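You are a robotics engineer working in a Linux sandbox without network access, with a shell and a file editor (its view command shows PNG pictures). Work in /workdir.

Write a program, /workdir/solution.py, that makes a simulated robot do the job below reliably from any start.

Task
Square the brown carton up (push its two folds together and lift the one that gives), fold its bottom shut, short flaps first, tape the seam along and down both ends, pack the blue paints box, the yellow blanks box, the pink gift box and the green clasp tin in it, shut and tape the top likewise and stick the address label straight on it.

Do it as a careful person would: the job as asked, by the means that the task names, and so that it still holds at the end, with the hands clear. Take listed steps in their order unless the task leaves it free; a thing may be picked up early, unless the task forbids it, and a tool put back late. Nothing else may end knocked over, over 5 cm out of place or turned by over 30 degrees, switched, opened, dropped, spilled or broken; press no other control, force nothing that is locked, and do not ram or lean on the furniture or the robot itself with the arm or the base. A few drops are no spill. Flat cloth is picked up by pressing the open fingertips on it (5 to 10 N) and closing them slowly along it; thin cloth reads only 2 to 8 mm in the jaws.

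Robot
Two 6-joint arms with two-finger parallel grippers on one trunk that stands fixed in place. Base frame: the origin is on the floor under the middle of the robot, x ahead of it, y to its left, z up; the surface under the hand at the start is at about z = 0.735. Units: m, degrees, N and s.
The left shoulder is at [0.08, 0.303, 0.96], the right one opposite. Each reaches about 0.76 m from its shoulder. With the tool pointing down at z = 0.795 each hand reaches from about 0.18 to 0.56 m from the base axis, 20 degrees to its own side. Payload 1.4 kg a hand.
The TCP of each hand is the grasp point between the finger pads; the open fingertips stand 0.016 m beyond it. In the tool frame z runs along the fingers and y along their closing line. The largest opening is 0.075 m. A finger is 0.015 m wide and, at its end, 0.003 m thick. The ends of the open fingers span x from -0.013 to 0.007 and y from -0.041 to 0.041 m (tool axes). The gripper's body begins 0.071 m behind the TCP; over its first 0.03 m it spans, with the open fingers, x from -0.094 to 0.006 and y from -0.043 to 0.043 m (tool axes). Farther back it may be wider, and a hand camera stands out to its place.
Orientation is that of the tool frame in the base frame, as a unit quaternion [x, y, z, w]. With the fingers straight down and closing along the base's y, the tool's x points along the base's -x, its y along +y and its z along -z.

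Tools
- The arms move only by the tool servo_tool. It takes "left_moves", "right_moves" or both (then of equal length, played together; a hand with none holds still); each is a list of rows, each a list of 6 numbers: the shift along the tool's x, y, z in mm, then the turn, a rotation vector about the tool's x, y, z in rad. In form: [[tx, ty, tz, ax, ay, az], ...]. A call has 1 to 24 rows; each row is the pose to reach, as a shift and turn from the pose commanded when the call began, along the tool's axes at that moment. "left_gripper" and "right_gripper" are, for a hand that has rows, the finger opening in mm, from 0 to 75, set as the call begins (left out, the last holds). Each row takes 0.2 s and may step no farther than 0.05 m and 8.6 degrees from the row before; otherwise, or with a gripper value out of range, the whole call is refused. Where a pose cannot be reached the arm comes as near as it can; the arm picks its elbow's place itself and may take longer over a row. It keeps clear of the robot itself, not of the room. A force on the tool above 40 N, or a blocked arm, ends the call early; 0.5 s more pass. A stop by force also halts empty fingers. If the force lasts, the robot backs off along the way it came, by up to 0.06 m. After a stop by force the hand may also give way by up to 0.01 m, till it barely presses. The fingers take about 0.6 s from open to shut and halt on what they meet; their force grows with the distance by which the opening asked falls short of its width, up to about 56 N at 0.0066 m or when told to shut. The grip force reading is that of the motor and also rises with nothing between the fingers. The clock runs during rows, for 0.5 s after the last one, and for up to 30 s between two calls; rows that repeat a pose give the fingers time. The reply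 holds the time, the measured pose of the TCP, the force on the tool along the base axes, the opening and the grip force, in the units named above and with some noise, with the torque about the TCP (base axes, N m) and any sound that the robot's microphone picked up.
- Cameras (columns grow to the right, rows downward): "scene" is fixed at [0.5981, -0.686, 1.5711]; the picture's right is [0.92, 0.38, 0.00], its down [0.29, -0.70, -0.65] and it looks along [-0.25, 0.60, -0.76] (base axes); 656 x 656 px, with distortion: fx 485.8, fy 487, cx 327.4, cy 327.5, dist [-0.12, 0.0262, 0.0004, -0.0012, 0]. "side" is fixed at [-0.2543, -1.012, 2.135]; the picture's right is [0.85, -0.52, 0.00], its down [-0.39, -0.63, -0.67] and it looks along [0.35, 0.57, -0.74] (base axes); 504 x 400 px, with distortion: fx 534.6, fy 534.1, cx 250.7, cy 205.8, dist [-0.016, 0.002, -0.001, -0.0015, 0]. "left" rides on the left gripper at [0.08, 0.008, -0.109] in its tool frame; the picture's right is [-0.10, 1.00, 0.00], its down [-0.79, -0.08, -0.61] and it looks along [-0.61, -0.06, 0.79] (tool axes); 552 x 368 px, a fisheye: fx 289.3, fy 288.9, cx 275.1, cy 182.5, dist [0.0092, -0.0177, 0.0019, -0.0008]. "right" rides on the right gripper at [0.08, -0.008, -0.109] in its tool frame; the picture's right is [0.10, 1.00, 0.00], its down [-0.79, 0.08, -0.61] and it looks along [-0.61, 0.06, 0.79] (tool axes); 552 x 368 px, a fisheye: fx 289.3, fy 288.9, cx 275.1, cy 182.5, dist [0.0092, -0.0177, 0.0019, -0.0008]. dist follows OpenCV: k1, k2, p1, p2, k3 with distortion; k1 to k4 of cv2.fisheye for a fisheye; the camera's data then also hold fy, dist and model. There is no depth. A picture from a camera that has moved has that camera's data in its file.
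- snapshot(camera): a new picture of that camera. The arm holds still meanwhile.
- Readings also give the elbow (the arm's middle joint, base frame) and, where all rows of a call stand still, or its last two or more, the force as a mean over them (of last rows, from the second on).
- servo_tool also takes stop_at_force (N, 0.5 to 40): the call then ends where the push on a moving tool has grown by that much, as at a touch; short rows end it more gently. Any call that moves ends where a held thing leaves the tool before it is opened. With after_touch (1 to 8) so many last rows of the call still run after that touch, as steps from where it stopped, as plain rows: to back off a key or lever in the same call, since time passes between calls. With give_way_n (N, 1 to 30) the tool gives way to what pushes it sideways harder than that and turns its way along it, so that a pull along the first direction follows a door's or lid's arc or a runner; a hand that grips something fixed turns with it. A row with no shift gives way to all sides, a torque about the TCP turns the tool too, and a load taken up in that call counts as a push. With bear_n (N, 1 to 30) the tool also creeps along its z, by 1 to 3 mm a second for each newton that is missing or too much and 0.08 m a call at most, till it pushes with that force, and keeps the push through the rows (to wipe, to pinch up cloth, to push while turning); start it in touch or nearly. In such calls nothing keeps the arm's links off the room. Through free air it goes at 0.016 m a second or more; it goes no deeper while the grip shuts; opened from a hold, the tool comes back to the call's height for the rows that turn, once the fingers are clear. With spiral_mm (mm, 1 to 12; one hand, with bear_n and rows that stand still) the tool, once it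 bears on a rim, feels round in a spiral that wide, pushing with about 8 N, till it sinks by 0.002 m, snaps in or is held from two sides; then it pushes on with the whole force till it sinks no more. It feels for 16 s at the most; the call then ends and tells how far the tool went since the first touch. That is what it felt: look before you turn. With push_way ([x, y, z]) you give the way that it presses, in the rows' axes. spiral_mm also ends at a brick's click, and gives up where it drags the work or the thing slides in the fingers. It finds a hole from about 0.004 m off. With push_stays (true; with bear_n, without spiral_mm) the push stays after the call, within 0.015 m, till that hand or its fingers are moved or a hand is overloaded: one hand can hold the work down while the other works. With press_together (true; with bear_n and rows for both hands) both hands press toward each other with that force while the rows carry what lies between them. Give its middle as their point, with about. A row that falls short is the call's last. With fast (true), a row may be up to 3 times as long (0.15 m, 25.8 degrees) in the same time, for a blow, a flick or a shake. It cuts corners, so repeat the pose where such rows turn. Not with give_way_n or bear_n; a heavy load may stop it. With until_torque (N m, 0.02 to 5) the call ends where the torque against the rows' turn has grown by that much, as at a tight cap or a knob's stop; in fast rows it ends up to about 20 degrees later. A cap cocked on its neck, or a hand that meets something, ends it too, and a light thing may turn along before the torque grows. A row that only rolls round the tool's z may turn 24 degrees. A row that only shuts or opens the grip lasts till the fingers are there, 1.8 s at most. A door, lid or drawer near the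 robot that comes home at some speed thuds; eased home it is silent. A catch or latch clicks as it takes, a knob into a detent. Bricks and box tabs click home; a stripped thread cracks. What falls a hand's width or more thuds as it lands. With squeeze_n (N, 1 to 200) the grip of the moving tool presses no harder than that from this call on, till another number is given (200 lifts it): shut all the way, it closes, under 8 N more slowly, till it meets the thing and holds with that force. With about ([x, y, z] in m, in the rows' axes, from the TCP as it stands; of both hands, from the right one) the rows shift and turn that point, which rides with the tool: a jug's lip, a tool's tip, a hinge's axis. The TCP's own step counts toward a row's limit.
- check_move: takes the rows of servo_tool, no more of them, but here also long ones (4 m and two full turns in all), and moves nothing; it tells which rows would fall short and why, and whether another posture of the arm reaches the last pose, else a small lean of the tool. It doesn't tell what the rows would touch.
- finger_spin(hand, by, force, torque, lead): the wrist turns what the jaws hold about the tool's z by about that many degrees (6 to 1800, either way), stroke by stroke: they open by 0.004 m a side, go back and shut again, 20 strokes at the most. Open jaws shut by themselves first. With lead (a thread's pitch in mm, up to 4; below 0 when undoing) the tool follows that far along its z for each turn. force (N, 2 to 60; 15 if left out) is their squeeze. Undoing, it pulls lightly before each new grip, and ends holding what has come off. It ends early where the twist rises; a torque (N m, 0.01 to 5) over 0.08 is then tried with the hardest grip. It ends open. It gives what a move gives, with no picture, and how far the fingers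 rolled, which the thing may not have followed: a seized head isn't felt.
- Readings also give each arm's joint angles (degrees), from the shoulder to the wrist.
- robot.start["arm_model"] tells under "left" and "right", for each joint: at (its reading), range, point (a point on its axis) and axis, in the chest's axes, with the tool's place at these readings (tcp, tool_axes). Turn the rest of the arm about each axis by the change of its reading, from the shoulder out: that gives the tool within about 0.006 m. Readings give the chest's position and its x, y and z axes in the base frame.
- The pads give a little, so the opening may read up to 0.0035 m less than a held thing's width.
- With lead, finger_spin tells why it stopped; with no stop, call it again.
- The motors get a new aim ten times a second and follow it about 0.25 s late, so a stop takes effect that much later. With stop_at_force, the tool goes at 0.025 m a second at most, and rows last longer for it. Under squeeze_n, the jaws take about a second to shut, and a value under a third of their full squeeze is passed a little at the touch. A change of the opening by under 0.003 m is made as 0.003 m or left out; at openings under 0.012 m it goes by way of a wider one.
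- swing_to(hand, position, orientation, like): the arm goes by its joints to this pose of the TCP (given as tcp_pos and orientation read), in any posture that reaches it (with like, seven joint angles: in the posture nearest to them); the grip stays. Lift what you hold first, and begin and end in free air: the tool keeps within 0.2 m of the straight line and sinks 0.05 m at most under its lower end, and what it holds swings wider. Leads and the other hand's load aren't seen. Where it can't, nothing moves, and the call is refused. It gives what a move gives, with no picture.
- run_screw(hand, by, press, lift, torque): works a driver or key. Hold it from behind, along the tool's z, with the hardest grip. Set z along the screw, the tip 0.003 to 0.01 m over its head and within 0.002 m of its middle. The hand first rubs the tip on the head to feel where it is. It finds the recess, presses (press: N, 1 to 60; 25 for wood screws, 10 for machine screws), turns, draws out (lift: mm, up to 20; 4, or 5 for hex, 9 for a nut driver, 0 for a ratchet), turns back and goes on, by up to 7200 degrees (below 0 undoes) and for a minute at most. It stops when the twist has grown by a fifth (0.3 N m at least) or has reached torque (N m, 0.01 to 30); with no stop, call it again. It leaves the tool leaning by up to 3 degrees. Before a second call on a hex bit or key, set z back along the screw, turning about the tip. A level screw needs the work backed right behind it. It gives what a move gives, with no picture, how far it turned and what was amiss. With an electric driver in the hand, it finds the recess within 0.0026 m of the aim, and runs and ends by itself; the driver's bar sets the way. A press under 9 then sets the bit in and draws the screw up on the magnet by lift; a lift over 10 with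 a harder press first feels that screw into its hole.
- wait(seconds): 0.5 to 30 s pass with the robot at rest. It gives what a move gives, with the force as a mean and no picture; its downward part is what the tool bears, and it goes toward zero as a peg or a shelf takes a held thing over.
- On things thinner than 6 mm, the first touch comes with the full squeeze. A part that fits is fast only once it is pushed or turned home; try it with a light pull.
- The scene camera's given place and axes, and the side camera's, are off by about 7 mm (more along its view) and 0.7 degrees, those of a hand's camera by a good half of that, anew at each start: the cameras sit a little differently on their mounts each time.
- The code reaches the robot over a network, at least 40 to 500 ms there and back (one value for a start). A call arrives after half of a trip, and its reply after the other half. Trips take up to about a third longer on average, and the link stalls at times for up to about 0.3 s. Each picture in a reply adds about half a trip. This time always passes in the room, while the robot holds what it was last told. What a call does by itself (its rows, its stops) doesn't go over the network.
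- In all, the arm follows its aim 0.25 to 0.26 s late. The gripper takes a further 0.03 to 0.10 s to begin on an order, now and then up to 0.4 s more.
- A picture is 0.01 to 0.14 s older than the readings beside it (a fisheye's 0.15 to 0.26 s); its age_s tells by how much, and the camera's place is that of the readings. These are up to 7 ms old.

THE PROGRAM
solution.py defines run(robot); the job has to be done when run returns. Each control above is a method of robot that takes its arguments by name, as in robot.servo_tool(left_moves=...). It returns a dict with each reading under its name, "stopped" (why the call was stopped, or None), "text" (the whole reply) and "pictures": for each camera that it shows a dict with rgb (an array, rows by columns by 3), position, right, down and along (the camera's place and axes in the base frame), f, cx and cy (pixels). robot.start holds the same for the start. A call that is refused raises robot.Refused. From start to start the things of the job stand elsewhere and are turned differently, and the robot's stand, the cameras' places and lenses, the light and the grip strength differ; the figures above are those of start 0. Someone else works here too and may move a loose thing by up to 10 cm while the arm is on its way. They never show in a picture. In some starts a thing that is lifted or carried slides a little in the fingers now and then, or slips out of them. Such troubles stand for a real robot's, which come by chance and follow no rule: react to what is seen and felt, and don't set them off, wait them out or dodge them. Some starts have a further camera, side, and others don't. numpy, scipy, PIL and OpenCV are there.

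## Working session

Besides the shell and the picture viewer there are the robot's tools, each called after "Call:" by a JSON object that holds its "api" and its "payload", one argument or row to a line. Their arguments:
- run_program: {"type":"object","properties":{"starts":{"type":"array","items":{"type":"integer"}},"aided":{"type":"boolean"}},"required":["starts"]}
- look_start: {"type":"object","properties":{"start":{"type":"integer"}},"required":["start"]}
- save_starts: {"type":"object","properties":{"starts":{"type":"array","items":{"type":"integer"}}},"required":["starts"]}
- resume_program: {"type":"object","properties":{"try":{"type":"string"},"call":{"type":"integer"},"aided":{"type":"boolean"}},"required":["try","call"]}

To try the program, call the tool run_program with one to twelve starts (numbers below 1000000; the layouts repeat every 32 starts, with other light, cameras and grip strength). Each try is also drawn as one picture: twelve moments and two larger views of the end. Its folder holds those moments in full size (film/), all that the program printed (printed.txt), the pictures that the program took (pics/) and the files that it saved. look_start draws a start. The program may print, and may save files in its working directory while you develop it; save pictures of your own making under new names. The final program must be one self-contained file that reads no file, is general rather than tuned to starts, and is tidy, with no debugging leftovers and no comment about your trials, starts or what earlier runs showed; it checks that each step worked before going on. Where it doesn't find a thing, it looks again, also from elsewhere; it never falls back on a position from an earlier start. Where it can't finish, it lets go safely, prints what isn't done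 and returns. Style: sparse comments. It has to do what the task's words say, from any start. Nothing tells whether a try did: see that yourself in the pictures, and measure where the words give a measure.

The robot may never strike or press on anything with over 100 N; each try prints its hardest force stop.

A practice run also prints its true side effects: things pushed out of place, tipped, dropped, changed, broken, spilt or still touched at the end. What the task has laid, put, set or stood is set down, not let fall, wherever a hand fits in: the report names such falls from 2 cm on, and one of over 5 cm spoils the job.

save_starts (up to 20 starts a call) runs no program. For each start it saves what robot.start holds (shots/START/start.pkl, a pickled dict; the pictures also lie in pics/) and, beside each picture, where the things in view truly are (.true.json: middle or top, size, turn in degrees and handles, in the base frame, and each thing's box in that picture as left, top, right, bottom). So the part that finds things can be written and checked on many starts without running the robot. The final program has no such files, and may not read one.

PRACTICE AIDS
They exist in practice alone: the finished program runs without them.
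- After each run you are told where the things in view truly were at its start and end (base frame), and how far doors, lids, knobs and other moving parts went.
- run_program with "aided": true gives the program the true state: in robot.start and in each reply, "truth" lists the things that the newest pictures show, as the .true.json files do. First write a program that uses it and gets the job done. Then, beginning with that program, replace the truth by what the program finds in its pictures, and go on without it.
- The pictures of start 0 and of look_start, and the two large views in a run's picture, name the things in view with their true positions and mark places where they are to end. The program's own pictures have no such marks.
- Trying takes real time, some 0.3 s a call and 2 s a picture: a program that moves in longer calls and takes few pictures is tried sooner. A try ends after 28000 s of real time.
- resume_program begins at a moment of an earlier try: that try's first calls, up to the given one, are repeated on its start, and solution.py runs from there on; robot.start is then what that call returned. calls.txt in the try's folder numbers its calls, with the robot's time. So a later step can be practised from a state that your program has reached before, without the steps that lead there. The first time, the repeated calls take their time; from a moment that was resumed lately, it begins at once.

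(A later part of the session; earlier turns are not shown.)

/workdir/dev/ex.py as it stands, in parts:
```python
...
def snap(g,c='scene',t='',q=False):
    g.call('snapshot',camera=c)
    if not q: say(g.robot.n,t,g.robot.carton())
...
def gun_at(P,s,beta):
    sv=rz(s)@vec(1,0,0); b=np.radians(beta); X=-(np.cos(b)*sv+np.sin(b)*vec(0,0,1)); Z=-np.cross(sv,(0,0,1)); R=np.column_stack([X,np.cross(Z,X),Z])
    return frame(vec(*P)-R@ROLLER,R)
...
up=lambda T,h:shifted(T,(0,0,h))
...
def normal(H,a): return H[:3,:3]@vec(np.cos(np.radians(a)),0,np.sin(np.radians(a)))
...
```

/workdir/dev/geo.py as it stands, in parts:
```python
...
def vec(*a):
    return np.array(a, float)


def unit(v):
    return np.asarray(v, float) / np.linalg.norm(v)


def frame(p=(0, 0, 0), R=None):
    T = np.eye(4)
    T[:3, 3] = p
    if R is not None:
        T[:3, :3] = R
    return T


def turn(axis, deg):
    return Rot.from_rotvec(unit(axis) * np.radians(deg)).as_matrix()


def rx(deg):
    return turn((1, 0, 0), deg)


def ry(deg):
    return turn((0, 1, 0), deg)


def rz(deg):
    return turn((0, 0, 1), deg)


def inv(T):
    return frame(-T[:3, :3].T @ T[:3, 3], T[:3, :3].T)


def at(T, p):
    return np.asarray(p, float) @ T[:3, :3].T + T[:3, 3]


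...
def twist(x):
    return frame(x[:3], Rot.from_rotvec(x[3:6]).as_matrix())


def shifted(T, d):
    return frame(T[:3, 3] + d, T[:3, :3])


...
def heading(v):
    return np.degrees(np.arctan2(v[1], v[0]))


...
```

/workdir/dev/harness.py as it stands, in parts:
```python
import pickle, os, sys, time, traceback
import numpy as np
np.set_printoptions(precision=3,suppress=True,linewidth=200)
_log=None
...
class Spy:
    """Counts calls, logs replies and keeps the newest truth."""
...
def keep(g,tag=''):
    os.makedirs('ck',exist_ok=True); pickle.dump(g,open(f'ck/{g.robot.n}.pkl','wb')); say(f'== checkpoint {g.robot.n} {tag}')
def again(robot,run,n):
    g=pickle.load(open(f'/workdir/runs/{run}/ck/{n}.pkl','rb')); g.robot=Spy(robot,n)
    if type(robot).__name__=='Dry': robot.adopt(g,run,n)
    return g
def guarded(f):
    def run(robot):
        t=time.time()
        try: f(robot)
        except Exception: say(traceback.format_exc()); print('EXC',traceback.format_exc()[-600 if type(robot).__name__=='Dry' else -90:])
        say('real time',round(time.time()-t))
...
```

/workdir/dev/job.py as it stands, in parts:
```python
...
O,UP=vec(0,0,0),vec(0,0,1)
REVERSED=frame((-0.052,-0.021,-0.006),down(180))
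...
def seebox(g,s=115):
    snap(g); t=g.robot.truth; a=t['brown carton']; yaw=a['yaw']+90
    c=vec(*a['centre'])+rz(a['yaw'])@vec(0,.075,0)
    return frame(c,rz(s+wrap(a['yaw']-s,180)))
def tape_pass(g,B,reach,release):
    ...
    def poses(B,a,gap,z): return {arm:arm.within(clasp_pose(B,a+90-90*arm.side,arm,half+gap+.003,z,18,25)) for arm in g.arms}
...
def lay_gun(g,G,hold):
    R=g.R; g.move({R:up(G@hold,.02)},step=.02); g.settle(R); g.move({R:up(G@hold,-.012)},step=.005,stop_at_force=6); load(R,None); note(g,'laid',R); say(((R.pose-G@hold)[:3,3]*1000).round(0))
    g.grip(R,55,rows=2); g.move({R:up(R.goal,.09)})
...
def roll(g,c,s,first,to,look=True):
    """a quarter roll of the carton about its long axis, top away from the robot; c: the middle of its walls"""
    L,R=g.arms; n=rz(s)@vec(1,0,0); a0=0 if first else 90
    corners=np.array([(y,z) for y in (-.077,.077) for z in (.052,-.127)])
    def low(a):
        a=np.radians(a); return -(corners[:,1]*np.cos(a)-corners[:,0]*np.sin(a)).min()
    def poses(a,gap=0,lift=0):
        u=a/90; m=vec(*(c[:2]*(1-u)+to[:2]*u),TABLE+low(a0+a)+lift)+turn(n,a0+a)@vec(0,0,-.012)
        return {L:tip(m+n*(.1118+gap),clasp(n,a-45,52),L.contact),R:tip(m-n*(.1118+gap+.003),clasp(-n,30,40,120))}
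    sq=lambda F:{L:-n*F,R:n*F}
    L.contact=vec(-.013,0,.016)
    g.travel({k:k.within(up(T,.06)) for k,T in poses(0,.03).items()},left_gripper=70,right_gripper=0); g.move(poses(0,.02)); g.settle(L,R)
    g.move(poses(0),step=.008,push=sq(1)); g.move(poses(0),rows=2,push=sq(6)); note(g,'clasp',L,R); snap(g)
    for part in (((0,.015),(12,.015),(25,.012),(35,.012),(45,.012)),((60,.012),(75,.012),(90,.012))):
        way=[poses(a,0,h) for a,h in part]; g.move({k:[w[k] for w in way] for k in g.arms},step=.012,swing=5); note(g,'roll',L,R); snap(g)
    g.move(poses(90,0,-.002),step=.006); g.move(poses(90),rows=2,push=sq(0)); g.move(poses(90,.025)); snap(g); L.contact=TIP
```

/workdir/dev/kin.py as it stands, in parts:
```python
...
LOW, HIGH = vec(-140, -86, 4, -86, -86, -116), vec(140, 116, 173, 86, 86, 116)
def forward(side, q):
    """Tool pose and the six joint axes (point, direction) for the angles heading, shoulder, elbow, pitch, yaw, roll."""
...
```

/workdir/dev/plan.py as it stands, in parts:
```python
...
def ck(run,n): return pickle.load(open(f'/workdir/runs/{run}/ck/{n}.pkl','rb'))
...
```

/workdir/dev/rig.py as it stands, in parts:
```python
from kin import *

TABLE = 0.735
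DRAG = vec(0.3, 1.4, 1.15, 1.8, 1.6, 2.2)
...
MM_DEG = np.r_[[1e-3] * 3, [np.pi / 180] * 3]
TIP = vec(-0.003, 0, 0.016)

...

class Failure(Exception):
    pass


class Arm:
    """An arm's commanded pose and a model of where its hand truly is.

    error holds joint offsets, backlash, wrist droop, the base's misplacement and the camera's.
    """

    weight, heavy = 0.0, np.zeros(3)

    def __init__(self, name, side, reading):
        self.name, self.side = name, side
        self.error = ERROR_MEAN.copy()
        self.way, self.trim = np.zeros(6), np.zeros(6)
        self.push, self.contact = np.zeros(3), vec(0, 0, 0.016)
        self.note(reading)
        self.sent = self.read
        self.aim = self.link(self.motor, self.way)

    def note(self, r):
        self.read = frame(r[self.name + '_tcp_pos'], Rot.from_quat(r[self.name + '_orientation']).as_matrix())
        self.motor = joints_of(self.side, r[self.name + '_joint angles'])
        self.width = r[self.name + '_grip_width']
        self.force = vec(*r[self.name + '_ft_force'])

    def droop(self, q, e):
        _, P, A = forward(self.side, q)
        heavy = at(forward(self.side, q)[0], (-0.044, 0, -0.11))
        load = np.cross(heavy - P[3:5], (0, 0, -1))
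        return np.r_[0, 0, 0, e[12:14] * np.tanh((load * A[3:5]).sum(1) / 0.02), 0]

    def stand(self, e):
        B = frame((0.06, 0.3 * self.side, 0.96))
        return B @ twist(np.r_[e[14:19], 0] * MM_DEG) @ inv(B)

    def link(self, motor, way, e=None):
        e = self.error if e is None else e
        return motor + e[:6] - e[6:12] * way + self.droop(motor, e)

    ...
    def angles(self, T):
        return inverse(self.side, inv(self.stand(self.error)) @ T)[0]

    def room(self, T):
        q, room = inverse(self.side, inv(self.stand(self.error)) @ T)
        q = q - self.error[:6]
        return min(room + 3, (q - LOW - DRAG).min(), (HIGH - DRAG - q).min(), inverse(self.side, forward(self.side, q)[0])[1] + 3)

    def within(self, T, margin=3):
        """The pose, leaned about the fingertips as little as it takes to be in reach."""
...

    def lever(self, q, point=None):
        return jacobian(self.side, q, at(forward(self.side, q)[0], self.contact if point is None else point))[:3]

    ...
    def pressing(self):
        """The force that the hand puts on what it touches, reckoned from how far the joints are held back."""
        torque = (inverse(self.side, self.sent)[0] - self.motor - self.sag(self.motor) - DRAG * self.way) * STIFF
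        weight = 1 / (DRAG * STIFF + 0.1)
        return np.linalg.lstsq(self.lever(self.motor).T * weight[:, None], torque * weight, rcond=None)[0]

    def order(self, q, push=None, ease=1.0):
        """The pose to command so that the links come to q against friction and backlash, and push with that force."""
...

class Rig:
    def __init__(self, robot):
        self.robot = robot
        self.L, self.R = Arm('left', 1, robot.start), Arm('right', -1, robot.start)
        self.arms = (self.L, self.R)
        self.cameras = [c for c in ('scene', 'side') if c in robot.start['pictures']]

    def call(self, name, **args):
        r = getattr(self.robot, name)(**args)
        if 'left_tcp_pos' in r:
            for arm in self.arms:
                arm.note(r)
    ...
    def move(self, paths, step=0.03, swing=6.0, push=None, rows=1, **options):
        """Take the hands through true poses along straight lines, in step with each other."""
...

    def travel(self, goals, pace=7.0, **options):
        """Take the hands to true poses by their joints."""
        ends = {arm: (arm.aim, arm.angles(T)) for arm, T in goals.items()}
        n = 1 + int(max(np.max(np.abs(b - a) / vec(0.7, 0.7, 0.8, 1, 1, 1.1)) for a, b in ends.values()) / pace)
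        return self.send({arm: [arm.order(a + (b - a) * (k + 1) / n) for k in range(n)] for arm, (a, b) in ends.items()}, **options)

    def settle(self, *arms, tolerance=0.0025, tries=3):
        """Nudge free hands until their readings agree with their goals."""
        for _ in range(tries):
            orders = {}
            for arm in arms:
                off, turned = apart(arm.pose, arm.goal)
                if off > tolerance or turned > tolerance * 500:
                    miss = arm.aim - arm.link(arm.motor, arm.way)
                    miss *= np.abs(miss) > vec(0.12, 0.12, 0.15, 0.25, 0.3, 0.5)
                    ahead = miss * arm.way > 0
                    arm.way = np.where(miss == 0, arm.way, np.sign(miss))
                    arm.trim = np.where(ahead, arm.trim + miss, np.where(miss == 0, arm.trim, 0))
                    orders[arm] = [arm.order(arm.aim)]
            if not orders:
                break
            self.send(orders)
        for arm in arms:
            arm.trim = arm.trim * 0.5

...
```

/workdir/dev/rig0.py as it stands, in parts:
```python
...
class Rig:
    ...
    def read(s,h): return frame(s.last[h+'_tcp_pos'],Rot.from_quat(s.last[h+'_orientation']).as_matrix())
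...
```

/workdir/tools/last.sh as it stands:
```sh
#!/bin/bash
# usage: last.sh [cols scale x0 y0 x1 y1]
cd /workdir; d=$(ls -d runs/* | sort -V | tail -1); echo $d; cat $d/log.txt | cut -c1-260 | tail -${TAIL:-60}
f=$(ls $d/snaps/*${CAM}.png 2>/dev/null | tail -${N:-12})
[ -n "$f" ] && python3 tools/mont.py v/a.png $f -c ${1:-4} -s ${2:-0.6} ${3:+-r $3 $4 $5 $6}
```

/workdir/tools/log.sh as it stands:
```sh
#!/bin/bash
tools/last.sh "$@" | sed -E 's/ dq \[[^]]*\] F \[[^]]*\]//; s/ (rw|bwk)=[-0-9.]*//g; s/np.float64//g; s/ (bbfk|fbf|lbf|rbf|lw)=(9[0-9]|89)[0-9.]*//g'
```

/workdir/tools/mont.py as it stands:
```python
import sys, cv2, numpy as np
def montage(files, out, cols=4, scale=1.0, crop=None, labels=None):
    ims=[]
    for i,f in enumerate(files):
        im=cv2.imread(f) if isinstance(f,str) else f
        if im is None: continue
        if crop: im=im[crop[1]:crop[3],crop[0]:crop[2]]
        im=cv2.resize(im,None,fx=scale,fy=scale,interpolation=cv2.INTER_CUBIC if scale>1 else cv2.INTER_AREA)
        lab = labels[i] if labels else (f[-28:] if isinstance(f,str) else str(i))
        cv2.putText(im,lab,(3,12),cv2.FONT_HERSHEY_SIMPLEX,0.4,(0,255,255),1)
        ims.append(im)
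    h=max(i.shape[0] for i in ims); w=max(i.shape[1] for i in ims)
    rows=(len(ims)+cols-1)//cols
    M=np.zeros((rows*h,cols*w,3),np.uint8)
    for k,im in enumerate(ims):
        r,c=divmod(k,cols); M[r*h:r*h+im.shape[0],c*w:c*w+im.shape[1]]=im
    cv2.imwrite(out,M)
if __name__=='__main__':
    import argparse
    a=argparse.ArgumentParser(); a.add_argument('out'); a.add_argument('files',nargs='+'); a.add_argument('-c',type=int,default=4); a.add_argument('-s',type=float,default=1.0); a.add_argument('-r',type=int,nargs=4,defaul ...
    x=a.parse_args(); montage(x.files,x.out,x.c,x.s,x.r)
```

View /workdir/v/a.png

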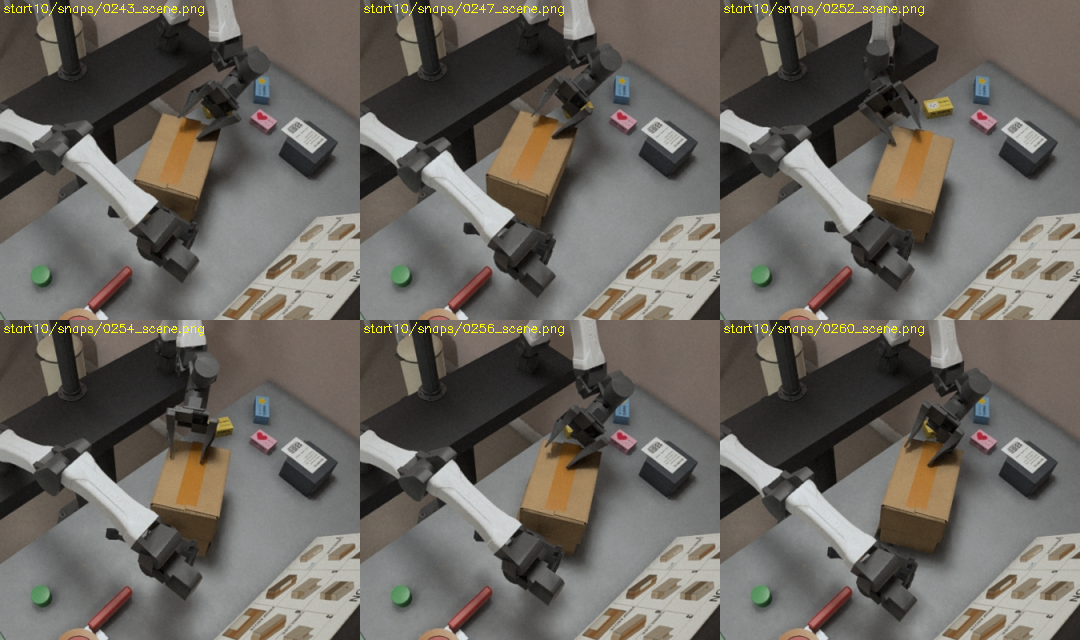

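```bash
cd /workdir; head -22 runs/046_start10/log.txt | cut -c1-200; for r in 026 027 028; do echo "=== $r"; sed -n '5,40p' runs/${r}_start10/solution.py | cut -c1-230; grep -E 'C\[' runs/${r}_start10/log.txt | sed -E 's/ (rw|lw|bwk)=[-0-9.]*//g' | cut -c1-140; done
```

```text
190  C[0.366, -0.049, 0.861] y-51 t90 bbfk=90.3 bwk=88.7 fbf=89.9 lbf=94.4 lw=91.3 rbf=94.9 rw=91.3
[ 0.424 -0.002  0.861] 129.0
0.0218
== checkpoint 201 
202  C[0.37, -0.052, 0.861] y-51 t90 bbfk=90.4 bwk=88.6 fbf=90 lbf=94.4 lw=91.4 rbf=94.9
grasp [-59. -23. -12.] (np.float64(0.009633778547458493), np.float64(1.8828228921413643))
  [207] servo_tool stopped in row 2 (right hand): the arm was blocked; the commanded pose is now the measured one []
207 near roller [-137.    0.  -43.] P [ 0.3  0.7 -4.2]
209 wall roller [-124.    1.  -47.] P [3.5 1.2 1.3]
210 up roller [-123.   -2.  -10.] P [3.2 2.9 2.2]
211 edge roller [-105.    0.   10.] P [0.8 4.1 2.7]
212 over roller [-91.   1.  10.] P [ 0.8  0.2 -1.2]
  [213] servo_tool None ['heard: rip']
213 top roller [-87.   1.   9.] P [ 1.2 -0.9 -4.3]
  [214] servo_tool None ['heard: rip, rip']
214 top roller [-31.  -3.  11.] P [ 0.4  2.  -2.9]
  [215] servo_tool None ['heard: rip']
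216 tilt roller [-22.   3.   1.] P [ 0.   0.5 -1.5]
  [217] servo_tool None ['heard: snap']
217 off roller [-45.  -9. 103.] P [-0.6  4.   0.5]
218  C[0.37, -0.052, 0.861] y-51 t90 bbfk=90.3 bwk=88.6 fbf=90.1 lbf=94.3 lw=91.4 rbf=94.9
== checkpoint 218 
=== 026
    g=again(robot,'025_start10',70); L,R=g.arms; O=vec(0,0,0)
    B=tbox(g); HS={L:hinge(B,'+x'),R:hinge(B,'-x')}
    def short(a,r=.06,lean=25,gap=.003): return {L:on_flap(HS[L],a,r,.025,lean,0,1,gap),R:on_flap(HS[R],a,r,.025,lean,5,-1,gap)}
    for a,l in ((135,15),(155,6)):
        g.move(short(a,.058,l),step=.008,push={k:-3.5*normal(H,a) for k,H in HS.items()}); rep(g,a,L,R); snap(g)
    g.move(short(110,.05,15),step=.015,push={L:O,R:O}); g.move(short(80,.03,25,gap=.085)); snap(g); keep(g)
    B=tbox(g); HN,HF=hinge(B,'+y'),hinge(B,'-y'); L.contact=vec(-.003,.025,.016)
    def long(a,b,gap=.002,h=0):
        r=np.interp(a,(30,90),(.06,.05)); rr=np.interp(b,(45,90),(.06,.045))
        return {L:up(tip(arc(HF,a,r,.055,gap),B[:3,:3]@down(180,55),L.contact),h),R:up(tip(arc(HN,b,rr,.015,gap),HN[:3,:3]@down(180,55)),h)}
    g.travel(long(0,0,.02,.05),left_gripper=50); g.move(long(0,0,.02)); snap(g)
    for a,b in ((10,20),(30,45),(60,75),(90,90)):
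        g.move(long(a,b),step=.008,push={L:-normal(HF,a)*min(a/12,5),R:-normal(HN,b)*min(b/12,5)}); rep(g,a,L,R); snap(g)
    keep(g)
    g.move({L:L.goal},push={L:vec(0,0,-9)},rows=2)
    g.move({R:shifted(R.goal,(-.03,-.04,.06))},push={R:O}); snap(g); keep(g)
72  C[0.519, 0.017, 0.861] y114 t90 bbfk=-6.2 btfk=1.5 fbf=-1.5 in[0.449, -0.014, 0.906] y114 lbf=136.4 ltf=1.1 rbf=140.8 rtf=-0
74  C[0.519, 0.017, 0.862] y114 t90 bbfk=-6.2 btfk=1.9 in[0.448, -0.014, 0.906] y114 lbf=157.4 ltf=1.1 rbf=159.3 rtf=-0
=== 027
    g=again(robot,'025_start10',70); L,R=g.arms; O=vec(0,0,0)
    B=tbox(g); HS={L:hinge(B,'+x'),R:hinge(B,'-x')}
    def short(a,r=.06,lean=25,gap=.003): return {L:on_flap(HS[L],a,r,.025,lean,0,1,gap),R:on_flap(HS[R],a,r,.025,lean,5,-1,gap)}
    for a,l in ((142,12),):
        g.move(short(a,.058,l),step=.008,push={k:-3.5*normal(H,a) for k,H in HS.items()}); rep(g,a,L,R); snap(g)
    g.move(short(110,.05,15),step=.015,push={L:O,R:O}); g.move({a:a.within(T) for a,T in short(80,.03,25,gap=.085).items()}); snap(g); keep(g)
    B=tbox(g); HN,HF=hinge(B,'+y'),hinge(B,'-y'); L.contact=vec(-.003,.025,.016)
    def long(a,b,gap=.002,h=0):
        r=np.interp(a,(30,90),(.06,.05)); rr=np.interp(b,(45,90),(.06,.045))
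        return {L:up(tip(arc(HF,a,r,.055,gap),B[:3,:3]@down(180,55),L.contact),h),R:up(tip(arc(HN,b,rr,.015,gap),HN[:3,:3]@down(180,55)),h)}
    g.travel(long(0,0,.02,.05),left_gripper=50); g.move(long(0,0,.02)); snap(g)
    for a,b in ((10,20),(30,45),(60,75),(90,90)):
        g.move(long(a,b),step=.008,push={L:-normal(HF,a)*min(a/12,5),R:-normal(HN,b)*min(b/12,5)}); rep(g,a,L,R); snap(g)
    keep(g)
    g.move({L:L.goal},push={L:vec(0,0,-9)},rows=2)
    g.move({R:shifted(R.goal,(-.03,-.04,.06))},push={R:O}); snap(g); keep(g)
=== 028
    g=again(robot,'025_start10',70); L,R=g.arms; O=vec(0,0,0)
    B=tbox(g); HS={L:hinge(B,'+x'),R:hinge(B,'-x')}
    def short(a,r=.06,lean=25,gap=.003): return {L:on_flap(HS[L],a,r,.025,lean,0,1,gap),R:on_flap(HS[R],a,r,.025,lean,5,-1,gap)}
    for a,l in ((142,12),):
        g.move(short(a,.058,l),step=.008,push={k:-3.5*normal(H,a) for k,H in HS.items()}); rep(g,a,L,R); snap(g)
    g.move(short(110,.05,15),step=.015,push={L:O,R:O}); g.move({a:a.within(T) for a,T in short(80,.03,25,gap=.085).items()}); snap(g); keep(g)
    B=tbox(g); HN,HF=hinge(B,'+y'),hinge(B,'-y'); L.contact=vec(-.003,.025,.016)
    def long(a,b,gap=.002,h=0):
        r=np.interp(a,(30,90),(.06,.05)); rr=np.interp(b,(45,90),(.06,.045))
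        return {L:up(tip(arc(HF,a,r,.055,gap),B[:3,:3]@down(180,55),L.contact),h),R:up(tip(arc(HN,b,rr,.015,gap),HN[:3,:3]@down(180,55)),h)}
    g.travel(long(0,0,.02,.05),left_gripper=50); g.move(long(0,0,.02)); snap(g)
    for a,b in ((10,20),(30,45),(60,75),(90,90)):
        g.move(long(a,b),step=.008,push={L:-normal(HF,a)*min(a/12,5),R:-normal(HN,b)*min(b/12,5)}); rep(g,a,L,R); snap(g)
    keep(g)
    g.move({L:L.goal},push={L:vec(0,0,-9)},rows=2)
    g.move({R:shifted(R.goal,(-.03,-.04,.06))},push={R:O}); snap(g); keep(g)
72  C[0.521, 0.017, 0.861] y114 t90 bbfk=-6.2 btfk=0.8 fbf=-1.5 lbf=143.1 ltf=1.1 rbf=146.5 rtf=-0
75  C[0.517, 0.016, 0.861] y114 t90 bbfk=-6.1 btfk=1.3 fbf=-1.5 lbf=75.2 ltf=1.1 rbf=77.2 rtf=-0
78  C[0.517, 0.016, 0.861] y114 t90 bbfk=-6.1 btfk=1.3 fbf=-1.5 ftf=0.2 in[0.447, -0.015, 0.906] y114 lbf=75.2 rbf=77.2 rtf=-0
80  C[0.535, 0.036, 0.861] y137 t90 bbfk=-0.3 btfk=1.2 fbf=4.3 in[0.483, -0.02, 0.906] y137 lbf=75.3 rbf=77.1 rtf=-0
82  C[0.531, 0.043, 0.861] y140 t90 bbfk=0.5 btfk=1.1 fbf=11.5 in[0.481, -0.016, 0.906] y140 lbf=75.6 rbf=77.1 rtf=-0
84  C[0.535, 0.048, 0.861] y140 t90 bbfk=1.7 btfk=-4.4 fbf=11.7 in[0.486, -0.01, 0.906] y140 lbf=75.7 rbf=77.1 rtf=-0
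86  C[0.539, 0.052, 0.861] y140 t90 bbfk=-1.1 btfk=-7.7 fbf=11.4 in[0.49, -0.007, 0.905] y140 lbf=75.3 rbf=77.2 rtf=-0
89  C[0.538, 0.05, 0.861] y141 t90 bbfk=-1.6 btfk=-4.5 fbf=1.5 ftf=1.6 in[0.489, -0.009, 0.906] y141 lbf=75.1 rbf=86.4 rtf=-0
```

```bash
cd /workdir; python3 tools/mont.py v/a.png runs/046_start10/snaps/0204_scene.png runs/046_start10/snaps/0218_scene.png runs/046_start10/snaps/0232_scene.png -c 3 -s 1.5 -r 230 200 500 480; ls runs/046_start10/snaps | head; sed -n 200,212p runs/046_start10/calls.txt | cut -c1-200; python3 - <<'E'
import sys; sys.path.insert(0,'/workdir/dev')
from plan import *
from job import *
g=ck('046_start10',201); L,R=g.arms
for s in (105,112,120,129):
  for (x,y) in ((.42,0),(.46,-.05),(.46,.05),(.5,0)):
    B=frame((x,y,.861),rz(s)); o=[]
    for z0 in (0,-.076):
      for (px,pz,b) in ((-.15,-.046,112),(-.124,-.046,112),(-.122,.03,112),(-.02,.012,100),(.055,.012,90),(.055,.012,126)):
        T=gun_at(at(B,(px,0,pz+.053+z0)),s,b)@REVERSED; o.append(round(R.room(T)))
    print(s,x,y,o,R.angles(gun_at(at(B,(-.15,0,.007)),s,112)@REVERSED).round(0))
E
```

```text
0190_scene.pkl
0190_scene.png
0202_scene.pkl
0202_scene.png
0204_scene.pkl
0204_scene.png
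0205_left.pkl
0205_left.png
0218_scene.pkl
0218_scene.png
200 287.6 s servo_tool
201 290.9 s servo_tool
202 291.1 s snapshot
203 292.6 s servo_tool
204 292.8 s snapshot
205 293.1 s snapshot
206 294.7 s servo_tool
207 296.3 s servo_tool
208 297.4 s servo_tool
209 298.5 s servo_tool
210 300.4 s servo_tool
211 302.1 s servo_tool
212 303.8 s servo_tool
105 0.42 0 [24, 24, 36, 41, 42, 30, 7, 6, 23, 29, 37, 16] [  1.  -8. 148. -49.  14.  22.]
105 0.46 -0.05 [32, 31, 43, 42, 52, 32, 10, 9, 31, 30, 36, 16] [ -8.   2. 139. -50.  23.  22.]
105 0.46 0.05 [32, 32, 45, 52, 43, 39, 10, 10, 32, 34, 41, 20] [ 11.   2. 139. -50.   4.  23.]
105 0.5 0 [32, 32, 51, 52, 52, 39, 13, 13, 32, 34, 39, 20] [  1.  10. 131. -49.  14.  22.]
112 0.42 0 [32, 30, 42, 42, 51, 32, 9, 8, 30, 29, 36, 16] [ -0.   1. 141. -50.  22.  22.]
112 0.46 -0.05 [33, 32, 50, 43, 50, 35, 13, 12, 32, 32, 35, 16] [ -9.  10. 131. -49.  31.  22.]
112 0.46 0.05 [32, 32, 51, 52, 52, 39, 13, 13, 32, 34, 39, 20] [  8.  10. 131. -49.  14.  23.]
112 0.5 0 [34, 34, 51, 52, 55, 39, 17, 16, 34, 34, 38, 20] [ -0.  17. 122. -47.  22.  22.]
120 0.42 0 [32, 32, 50, 43, 49, 34, 13, 12, 32, 31, 36, 16] [ -1.  10. 131. -49.  31.  22.]
120 0.46 -0.05 [35, 34, 50, 46, 48, 38, 18, 16, 34, 32, 35, 17] [ -8.  18. 120. -47.  38.  22.]
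120 0.46 0.05 [35, 34, 51, 52, 55, 39, 18, 17, 34, 34, 38, 20] [  7.  18. 120. -47.  23.  23.]
120 0.5 0 [38, 36, 53, 52, 54, 39, 22, 21, 36, 34, 37, 21] [ -1.  25. 110. -44.  31.  22.]
129 0.42 0 [35, 34, 49, 46, 47, 38, 18, 16, 34, 32, 35, 17] [ -0.  19. 119. -47.  39.  22.]
129 0.46 -0.05 [39, 37, 41, 50, 47, 38, 24, 21, 37, 32, 34, 19] [ -7.  27. 107. -43.  46.  22.]
129 0.46 0.05 [38, 37, 53, 52, 54, 39, 24, 22, 37, 34, 37, 22] [  6.  27. 107. -43.  33.  23.]
129 0.5 0 [43, 41, 48, 52, 54, 40, 29, 27, 41, 35, 36, 23] [ -0.  34.  96. -39.  39.  23.]
```

View /workdir/v/a.png

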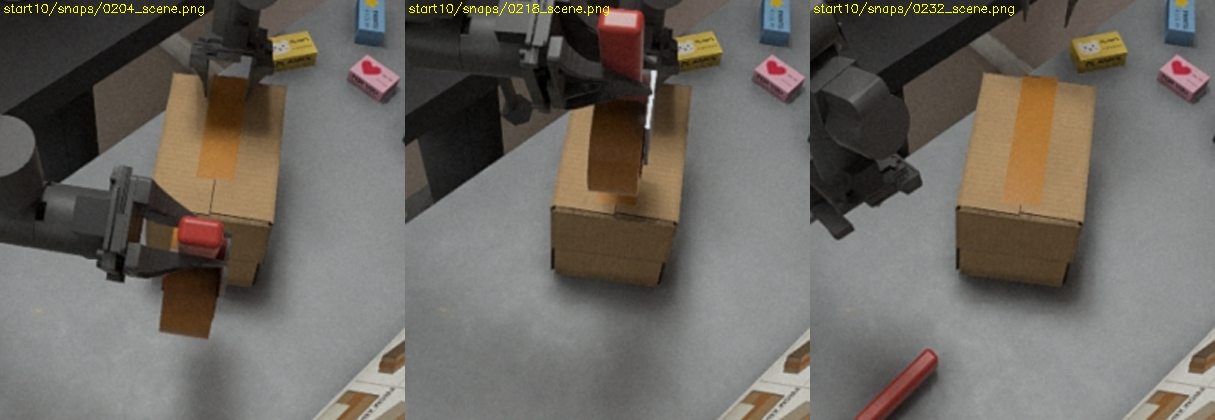

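```bash
cd /workdir; python3 - <<'E'
s=open('dev/geo.py').read()
a=s.index("def turn(axis, deg):"); b=s.index("def inv(T):")
s=s[:a]+'''def turn(axis, deg):
    return cv2.Rodrigues(unit(axis) * np.radians(deg))[0]


def rx(deg):
    c, s = math.cos(math.radians(deg)), math.sin(math.radians(deg))
    return np.array([(1, 0, 0), (0, c, -s), (0, s, c)])


def ry(deg):
    c, s = math.cos(math.radians(deg)), math.sin(math.radians(deg))
    return np.array([(c, 0, s), (0, 1, 0), (-s, 0, c)])


def rz(deg):
    c, s = math.cos(math.radians(deg)), math.sin(math.radians(deg))
    return np.array([(c, -s, 0), (s, c, 0), (0, 0, 1)])


'''+s[b:]
s=s.replace("import numpy as np\n","import math\nimport numpy as np\n",1)
s=s.replace("return frame(x[:3], Rot.from_rotvec(x[3:6]).as_matrix())","return frame(x[:3], cv2.Rodrigues(np.array(x[3:6], float))[0])")
open('dev/geo.py','w').write(s)

s=open('dev/rig.py').read()
s=s.replace('''class Failure(Exception):
    pass

''','''class Failure(Exception):
    pass


def hand_balls(width):
    """The hand as spheres (x, y, z, radius) in the tool frame."""
    balls = [(x, y * (width / 2 + 0.0015 + 0.0125 * t), 0.014 - 0.087 * t, 0.002 + 0.0125 * t)
             for t in (0, 0.15, 0.33, 0.55, 0.8) for y in (-1, 1)
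             for x in np.linspace(0.005 - 0.012 * t, -0.011 - 0.068 * t, 2 + int(3 * t))]
    balls += [(x, y, -0.088, 0.019) for x in (-0.077, -0.044, -0.011) for y in (-0.033, 0, 0.033)]
    balls += [(-0.044, 0, z, 0.038) for z in (-0.13, -0.165, -0.2)]
    return np.array(balls + [(0.085, 0, -0.115, 0.022), (0.045, 0, -0.125, 0.015), (0.015, 0, -0.13, 0.015)])


def placed(T, balls):
    return np.c_[at(T, balls[:, :3]), balls[:, 3]]


def ball_gap(a, b):
    return (cdist(a[:, :3], b[:, :3]) - a[:, 3:] - b[:, 3]).min()


class Space(dict):
    """What the arms keep clear of: for each name, boxes as (frame, half sizes)."""

    def ruler(self, without=()):
        boxes = [(frame((0, 0, 0.75)), (0.12, 0.42, 0.21)), (frame((0, 0, 1.2)), (0.05, 0.06, 0.4))]
        boxes += [box for name, group in self.items() if name not in without for box in group]
        frames, halves = (np.array(part) for part in zip(*boxes))

        def gap(balls):
            d = np.abs((balls[:, :3] - frames[:, None, :3, 3]) @ frames[:, :3, :3]) - halves[:, None]
            d = np.linalg.norm(np.maximum(d, 0), axis=2) + np.minimum(d.max(2), 0)
            return (np.minimum(d.min(0), balls[:, 2] - TABLE) - balls[:, 3]).min()
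        return gap

''')
s=s.replace("from kin import *\n","from kin import *\nfrom scipy.spatial.distance import cdist\n")
s=s.replace("    weight, heavy = 0.0, np.zeros(3)\n","    weight, heavy, cargo = 0.0, np.zeros(3), np.zeros((0, 4))\n")
s=s.replace('''    def lever(self''','''    def shape(self, width=None):
        """A function that gives the arm from its elbow on, with what it carries, as spheres for given link angles."""
        hand, stand = np.vstack([hand_balls(self.width if width is None else width), self.cargo]), self.stand(self.error)
        share = np.linspace(0, 1, 6)[:, None]

        def balls(q):
            T, P, _ = forward(self.side, q)
            bend = P[2] - 0.06 * (rz(q[0]) @ ry(q[1] + q[2]))[:, 0]
            links = np.vstack([P[2], bend + (P[3] - bend) * share, (P[3] + P[4]) / 2])
            return placed(stand, np.vstack([placed(T, hand), np.c_[links, np.full(8, 0.036)]]))
        return balls

    def lever(self''')
a=s.index("    def travel(self"); b=s.index("    def settle(self")
s=s[:a]+'''    def route(self, arm, end, balls, other):
        """Link angles from where the arm is to end that keep clear of things and of the other arm's spheres."""
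        ruler, chance = self.space.ruler(), np.random.default_rng(0)
        ends = [balls(arm.aim), balls(end)]
        gaps = [min(ruler(b), ball_gap(b, other)) for b in ends]

        def clear(q):
            b = balls(q)
            away = [np.linalg.norm(b[0, :3] - e[0, :3]) for e in ends]
            need = min(0.028, *(g + 0.15 * d - 0.002 for g, d in zip(gaps, away)))
            return ruler(b) > need and ball_gap(b, other) > need

        for k in range(900):
            n = min(k, 1 + k % 2)
            vias = [arm.aim + (end - arm.aim) * s for s in np.sort(chance.uniform(0, 1, n))]
            spread = min(5 + k / 8, 35) * vec(0.7, 0.8, 1, 1, 0.8, 0.8)
            vias = [np.clip(q + spread * (chance.normal(size=6) - (0, 0.6, 0.4, 0, 0, 0)), FREE_LOW, HIGH - 6) for q in vias]
            knots = [arm.aim, *vias, end]
            if all(map(clear, vias)) and all(map(clear, chance.permutation(strides(knots, 2.5)))):
                return knots
        return None

    def travel(self, goals, pace=7.0, **options):
        """Take the hands to true poses by their joints, round what is in the way."""
        ends = {arm: arm.angles(goals[arm]) if arm in goals else arm.aim for arm in self.arms}
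        shapes = {arm: arm.shape(max(arm.width, options.get(arm.name + '_gripper', 0) / 1000)) for arm in self.arms}
        if min(arm.room(T) for arm, T in goals.items()) < -2.5:
            raise Failure('a place is out of reach')
        for first, second in (self.arms, self.arms[::-1]):
            knots = {arm: self.route(arm, ends[arm], shapes[arm], shapes[other](q))
                     for arm, other, q in ((first, second, second.aim), (second, first, ends[first])) if arm in goals}
            if all(knots.values()):
                break
        else:
            raise Failure('there is no free way for the hands')
        n = max(len(strides(k, pace)) for k in knots.values())
        ways = {arm: strides(k, pace, n) for arm, k in knots.items()}
        if len(ways) == 1 or all(ball_gap(*map(lambda arm, q: shapes[arm](q), ways, qs)) > 0.03 for qs in zip(*ways.values())):
            return self.send({arm: [arm.order(q) for q in way] for arm, way in ways.items()}, **options)
        return all(self.send({arm: [arm.order(q) for q in strides(k, pace)]},
                             **{a: b for a, b in options.items() if arm.name in a or 'gripper' not in a})
                   for arm, k in knots.items())

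'''+s[b:]
s=s.replace('''class Rig:
    def __init__(self, robot):
        self.robot = robot
''','''def strides(knots, pace, n=None):
    """Joint angles at even steps along these knots, each of which is passed."""
    lengths = np.array([np.max(np.abs(b - a) / vec(0.7, 0.7, 0.8, 1, 1, 1.1)) for a, b in zip(knots, knots[1:])]) + 1e-6
    counts = np.ceil(lengths / pace).astype(int)
    while counts.sum() < (n or 0):
        counts[np.argmax(lengths / counts)] += 1
    return [a + (b - a) * (k + 1) / m for a, b, m in zip(knots, knots[1:], counts) for k in range(m)]


class Rig:
    def __init__(self, robot):
        self.robot, self.space = robot, Space()
''')
s=s.replace("TIP = vec(","FREE_LOW = np.maximum(LOW + 6, (-100, -50, 35, -90, -90, -120))\nTIP = vec(",1)
open('dev/rig.py','w').write(s)

s=open('dev/harness.py').read()
s=s.replace("g.robot=Spy(robot,n)\n","g.robot=Spy(robot,n)\n    import rig\n    if not hasattr(g,'space'): g.space=rig.Space()\n")
s+='''
def trace():
    import rig
    plain=rig.Rig.send; f=open('trace.txt','w')
    def send(g,orders,**k):
        n=g.robot.n; aims={a:a.aim.copy() for a in orders}; ok=plain(g,orders,**k)
        who=[x.name for x in traceback.extract_stack()[-6:-1] if x.name not in('run','<module>','<genexpr>','<lambda>')]
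        for a in orders: print(n+1,g.robot.n,'/'.join(who[-3:]),a.name[0],len(orders[a]),'ok' if ok else 'STOP','q',aims[a].round(0),'dq',(a.link(a.motor,a.way)-aims[a]).round(1),'push',a.push.round(1),'P',a.pressing.round(1),'F',a.force,'w',a.width,file=f,flush=True)
        return ok
    rig.Rig.send=send
'''
s=s.replace("        t=time.time()\n","        t=time.time(); trace()\n")
open('dev/harness.py','w').write(s)

s=open('dev/job.py').read()
s+='''
def carton_boxes(B,up=(0,0,0,0),low=(0,0,0,0)):
    """B: middle of the walls; flap angles inward for +x, -x, +y, -y"""
    o=[(B,(.112,.077,.053))]
    for (yaw,r,wd,h),a,b in zip(((0,.11,.072,.047),(180,.11,.072,.047),(90,.075,.107,.051),(-90,.075,.107,.051)),up,low):
        W=B@frame(R=rz(yaw))@frame((r,0,0))
        o+=[(W@frame((0,0,h),ry(-a))@frame((0,0,.038)),(.002,wd,.038)),(W@frame((0,0,-h),ry(b))@frame((0,0,-.038)),(.002,wd,.038))]
    return o
SHUT=(90,)*4
GUN_BALLS=np.array([(x,-.02,0,.021) for x in (-.135,-.1,-.065,-.03)]+[(.038+.032*np.cos(a),.006+.032*np.sin(a),0,.032) for a in np.arange(6)*np.pi/3]+[(.1,-.035,0,.028)]+[(.14,-.045,z,.016) for z in (-.018,0,.018)])
def gun_boxes(G): return [(G@frame((-.085,-.02,0)),(.07,.013,.019)),(G@frame((.038,.006,0)),(.053,.053,.029)),(G@frame((.115,-.04,0)),(.04,.023,.029))]
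def true_space(g):
    T=start_truth(10)
    for k in ('blue paints box','yellow blanks box','pink gift box','green clasp tin'):
        t=T[k]; g.space[k]=[(frame(t['centre'],rz(t['yaw'])),vec(*t['size'])/2)]
    t=T['address label']; g.space['feeder']=[(frame((*t['centre'][:2],.773),rz(t['yaw'])),(.07,.09,.04))]
from dbg import truth as start_truth
_load=load
def load(arm,hold):
    _load(arm,hold); arm.cargo=np.zeros((0,4)) if hold is None else placed(inv(hold),GUN_BALLS)
import ex; ex.load=load
'''
s=s.replace("    L.contact=vec(-.013,0,.016)\n","    L.contact=vec(-.013,0,.016)\n    box=lambda p,a:carton_boxes(frame((*p[:2],TABLE+low(a)),turn(n,a)@rz(s)),SHUT); g.space['carton']=box(c,a0)\n")
s=s.replace("snap(g); L.contact=TIP\n","snap(g); L.contact=TIP; g.space['carton']=box(to,a0+90)\n")
s=s.replace("g.travel({k:k.within(up(T,.06)) for k,T in poses(0,.03).items()},left_gripper=70,right_gripper=0); g.move(poses(0,.02)); g.settle(L,R)","g.travel(poses(0,.03),left_gripper=70,right_gripper=0); g.settle(L,R)")
open('dev/job.py','w').write(s)
E
cat > solution.py <<'E'
import sys; sys.path.insert(0,'/workdir/dev')
from job import *
@guarded
def run(robot):
    g=again(robot,'046_start10',201); L,R=g.arms; true_space(g)
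    B=seebox(g); s=heading(B[:3,0]); g.space['carton']=carton_boxes(B,SHUT)
    tape_pass(g,B,0,False); snap(g); keep(g)
    G=frame((0.55,-0.40,0.764),rz(-82))
    g.travel({R:up(G@REVERSED,.07)}); lay_gun(g,G,REVERSED); g.space['gun']=gun_boxes(G)
    g.move({L:L.goal},rows=2,push={L:O}); g.move({L:L.within(shifted(L.goal,B[:3,0]*.03+UP*.03))})
    B=seebox(g); keep(g); c=B[:3,3]
    roll(g,c,heading(B[:3,0]),True,vec(.45,0,0)); keep(g)
    roll(g,vec(.45,0,0),heading(B[:3,0]),False,vec(.45,0,0)); keep(g)
E
time python3 tools/dry.py; tail -5 /tmp/dry/log.txt; grep travel /tmp/dry/trace.txt | cut -c1-100
```

```text
dry seconds 68.2
  [252] servo_tool None ['']
  [253] servo_tool None ['']
254  C[0.366, -0.049, 0.861] y-51 t90 bbfk=90.3 bwk=88.7 fbf=89.9 lbf=94.4 lw=91.3 rbf=94.9 rw=91.3
== checkpoint 254 
real time 1
221 222 travel r 19 ok q [ -0.  45.  80.  56.   0. -98.] dq [ 0.  0.  0. -0.  0.  0.] push [0. 0. 0.
230 231 roll/travel l 24 ok q [-53.   7. 167. -54.  27.  37.] dq [0. 0. 0. 0. 0. 0.] push [0. 0. 0.]
230 231 roll/travel r 24 ok q [  8.  63.  50.  69.  49. -13.] dq [ 0. -0.  0. -0. -0.  0.] push [0. 
243 243 roll/travel l 12 ok q [-51.  26. 164. -70.  25.  38.] dq [0. 0. 0. 0. 0. 0.] push [ 0. -0. -
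243 243 roll/travel r 12 ok q [  7.  72.  41.  70.  49. -14.] dq [ 0.  0.  0. -0. -0.  0.] push [-0.
real	0m0.887s
user	0m1.004s
sys	0m0.048s
```

Call:
{"api": "resume_program", "payload": {
  "try": "046_start10",
  "call": 201,
  "aided": true
}}

```text
start 10: the program ran to its end; ended at 378 s after 62 calls; force stops 0; side effects: order left is still touched; picture: runs/047_start10/film.png
truly, at the start (base frame, m): brown carton middle [0.423, 0.124, 0.737], turned -90.0 degrees; blue paints box middle [0.332, 0.482, 0.754], turned -51.0 degrees; brown carton inside top [0.378, 0.124, 0.813], turned -90.0 degrees; yellow blanks box middle [0.291, 0.311, 0.752], turned 64.0 degrees; pink gift box middle [0.424, 0.381, 0.749], turned 3.0 degrees; green clasp tin middle [0.391, -0.422, 0.752], turned -113.0 degrees; address label middle [0.558, 0.384, 0.81], turned -90.0 degrees; brown carton back bottom flap middle [0.334, -0.026, 0.746], turned to 0.0 degrees (shut 90.0, open 0.0); brown carton back wall middle [0.423, -0.026, 0.746], turned to 178.0 degrees (shut 90.0, open 0.0); brown carton right wall middle [0.423, -0.061, 0.739], turned to 2.0 degrees (shut 90.0, open 0.0); brown carton front bottom flap middle [0.334, 0.124, 0.737], turned to 0.0 degrees (shut 90.0, open 0.0); brown carton left bottom flap middle [0.338, 0.159, 0.743], turned to 0.0 degrees (shut 90.0, open 0.0); brown carton back top flap middle [0.512, -0.026, 0.746], turned to 0.0 degrees (shut 90.0, open 0.0); brown carton left wall middle [0.423, 0.159, 0.743], turned to 2.0 degrees (shut 90.0, open 0.0); red tape gun middle [0.446, -0.252, 0.764], turned 2.0 degrees; brown carton front top flap middle [0.512, 0.124, 0.737], turned to 0.0 degrees (shut 90.0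, open 0.0)
truly, at the end (base frame, m): brown carton middle [0.513, 0.032, 0.787], turned -49.0 degrees; blue paints box middle [0.332, 0.482, 0.754], turned -51.0 degrees; brown carton inside top [0.455, -0.018, 0.743], turned -49.0 degrees; yellow blanks box middle [0.291, 0.311, 0.752], turned 64.0 degrees; pink gift box middle [0.424, 0.381, 0.749], turned 3.0 degrees; green clasp tin middle [0.391, -0.422, 0.752], turned -113.0 degrees; address label middle [0.558, 0.384, 0.81], turned -90.0 degrees; brown carton right wall middle [0.527, -0.101, 0.787], turned to 91.4 degrees (shut 90.0, open 0.0); brown carton left top flap middle [0.381, 0.066, 0.872], turned to 1.4 degrees (shut 90.0, open 0.0); brown carton left wall middle [0.38, 0.067, 0.787], turned to 91.4 degrees (shut 90.0, open 0.0); brown carton right top flap middle [0.528, -0.101, 0.872], turned to 0.0 degrees (shut 90.0, open 0.0); brown carton right bottom flap middle [0.503, -0.072, 0.742], turned to 91.7 degrees (shut 90.0, open 0.0); brown carton left bottom flap middle [0.404, 0.038, 0.741], turned to 91.1 degrees (shut 90.0, open 0.0); brown carton back wall middle [0.395, -0.066, 0.787], turned to 88.6 degrees (shut 90.0, open 0.0); brown carton back bottom flap middle [0.423, -0.041, 0.737], turned to 90.2 degrees (shut 90.0, open 0.0); brown carton back top flap middle [0.395, -0.066, 0.876], turned to 0.7 degrees (shut 90.0, open 0.0)
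truly, parts that move: brown carton back bottom flap turns from 90 (shut) to 0 (open) degrees: 0 at the start, 0 to 90.5 on the way, 90.2 at the end; brown carton back wall turns from 90 (shut) to 0 (open) degrees: 178 at the start, 88.6 to 178 on the way, 88.6 at the end; brown carton right wall turns from 90 (shut) to 0 (open) degrees: 2 at the start, 2 to 91.4 on the way, 91.4 at the end; brown carton front bottom flap turns from 90 (shut) to 0 (open) degrees: 0 at the start, 0 to 90.3 on the way, 90.2 at the end; brown carton left bottom flap turns from 90 (shut) to 0 (open) degrees: 0 at the start, 0 to 94.4 on the way, 91.1 at the end; brown carton back top flap turns from 90 (shut) to 0 (open) degrees: 0 at the start, 0 to 0.8 on the way, 0.7 at the end; brown carton left wall turns from 90 (shut) to 0 (open) degrees: 2 at the start, 2 to 91.4 on the way, 91.4 at the end; brown carton front top flap turns from 90 (shut) to 0 (open) degrees: 0 at the start, 0 to 0.2 on the way, 0.2 at the end
```

```bash
cd /workdir; N=8 CAM=scene TAIL=50 tools/log.sh 4 0.7 150 100 600 500; head -8 runs/047_start10/trace.txt | cut -c1-220
```

```text
runs/047_start10
202  C[0.37, -0.052, 0.861] y-51 t90
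grasp [-55. -23. -12.] ((0.006789651631015998), (2.02919449072302))
209 near roller [-151.    3.  -49.] P [ 0.5 -0.   0.3]
211 wall roller [-125.   -1.  -51.] P [3.6 3.1 2.1]
  [212] servo_tool None ['heard: rip, rip']
212 up roller [-127.   -1.  -16.] P [3.7 3.1 2.7]
  [213] servo_tool None ['heard: rip']
213 edge roller [-118.   -1.    9.] P [2.6 2.6 1.7]
214 edge roller [-97.   6.  13.] P [0.5 3.4 2.9]
215 over roller [-86.   2.  10.] P [ 0.4  0.9 -1.3]
  [216] servo_tool None ['heard: rip']
216 top roller [-82.   0.   8.] P [ 0.6  1.1 -3.7]
  [217] servo_tool None ['heard: rip, rip']
217 top roller [-24.   2.  13.] P [ 0.2 -0.1 -4.6]
  [218] servo_tool None ['heard: rip']
219 tilt roller [-17.   5.   1.] P [-0.5  0.9 -1.4]
  [220] servo_tool None ['heard: snap']
220 off roller [-46.  -5. 102.] P [ 0.5  0.  -1.4]
221  C[0.37, -0.052, 0.861] y-51 t90
== checkpoint 221 
  [228] servo_tool stopped in row 7 (right hand): the force on the tool changed by as much as was asked; the commanded pose now lies on the row's line, as far along as the tool got []
228 laid r miss [0. 0. 0.] P [ 0.3 -0.1 -0.6]
[ 2. -8. -3.]
233  C[0.37, -0.052, 0.861] y-51 t90
== checkpoint 233 
239 clasp l miss [21. -8.  5.] P [-28.8   6.9  15.7] r miss [ 11. -10.  -6.] P [-5.8  6.8 -0.2]
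240  C[0.389, -0.057, 0.861] y-52 t90
241 roll l miss [  6. -14.  25.] P [ 3.1 -4.1 -7.2] r miss [ 4. -7. -1.] P [-4.   5.7  0.5]
242  C[0.409, -0.044, 0.935] y-51 t136
243 roll l miss [ 14. -26.  40.] P [-3.7  9.6 -7.2] r miss [ 13. -17.  -1.] P [-5.5  7.4  0.2]
244  C[0.481, -0.019, 0.896] y-56 t177
248  C[0.469, -0.018, 0.89] y-53 t180
== checkpoint 248 
254 clasp l miss [ 14. -12.  17.] P [-22.    4.3  10.9] r miss [16. -8.  3.] P [-6.7  7.1 -2.1]
255  C[0.468, -0.005, 0.891] y-48 t180
256 roll l miss [ -6. -21.  17.] P [ 0.2 -1.  -1.5] r miss [ 8. -8.  8.] P [-4.7  7.7 -2.6]
257  C[0.495, 0.024, 0.807] y-49 t84
258 roll l miss [ -6. -41.  54.] P [ -1.5  10.2 -11.7] r miss [ 30. -12.   9.] P [-8.3  6.9 -1.9]
259  C[0.523, 0.028, 0.787] y-46 t90
263  C[0.513, 0.032, 0.787] y-49 t90
== checkpoint 263 
real time 112
203 203 tape_pass/go/move r 2 ok q [ -2.  15. 104. -28.  41.  25.] dq [ 0.3  0.6 -0.5 -0.4  0.1 -0.4] push [0. 0. 0.] P [-1.4 -1.3  0.6] F [ 5.3 -0.2 -2.6] w 0.0218
206 206 tape_pass/go/move r 3 ok q [ -1.  22. 116. -47.  40.  25.] dq [ 0.4  0.2 -0.1  2.4 -1.1 -1.7] push [0. 0. 0.] P [-1.7 -1.6  3.2] F [ 0.8  0.4 -2.5] w 0.0218
207 207 tape_pass/settle r 1 ok q [ -1.  22. 116. -47.  40.  25.] dq [ 0.4  0.3 -0.2 -2.1  0.2  0.5] push [0. 0. 0.] P [-1.  -1.6  0.9] F [ 5.5  1.4 -5.1] w 0.0218
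208 208 tape_pass/settle r 1 ok q [ -1.  22. 116. -47.  40.  25.] dq [-0.2 -0.1 -0.2 -0.3  0.9  1.6] push [0. 0. 0.] P [ 0.1 -0.8 -0.7] F [ 5.7  0.1 -6.6] w 0.0218
209 209 tape_pass/settle r 1 ok q [ -1.  22. 116. -47.  40.  25.] dq [-0.2 -0.1  0.1  1.  -0.2 -0.4] push [0. 0. 0.] P [-0.3  0.4  0.3] F [ 5.6 -0.8 -5.8] w 0.0218
210 210 tape_pass/go/move r 3 ok q [  2.  19. 120. -49.  37.  25.] dq [ 0.3  0.3 -0.1  0.2 -0.1 -1.5] push [-0.9  1.2  0. ] P [-2.8 -0.3  1.8] F [ 5.2 -0.1 -4.6] w 0.0218
211 211 tape_pass/go/move r 2 ok q [  2.  19. 120. -49.  37.  25.] dq [ 0.5  0.3 -0.   0.1 -0.2 -1.3] push [-2.5  3.1  0. ] P [-4.7  0.8  2.1] F [ 7.7 -2.5 -4.7] w 0.0218
212 212 tape_pass/go/move r 6 ok q [  2.  15. 116. -40.  37.  25.] dq [ 0.4  0.2  0.   0.3 -0.5 -1.5] push [-2.5  3.1  0.5] P [-4.8  0.9  2.7] F [ 3.1 -3.4 -7.1] w 0.0218
```

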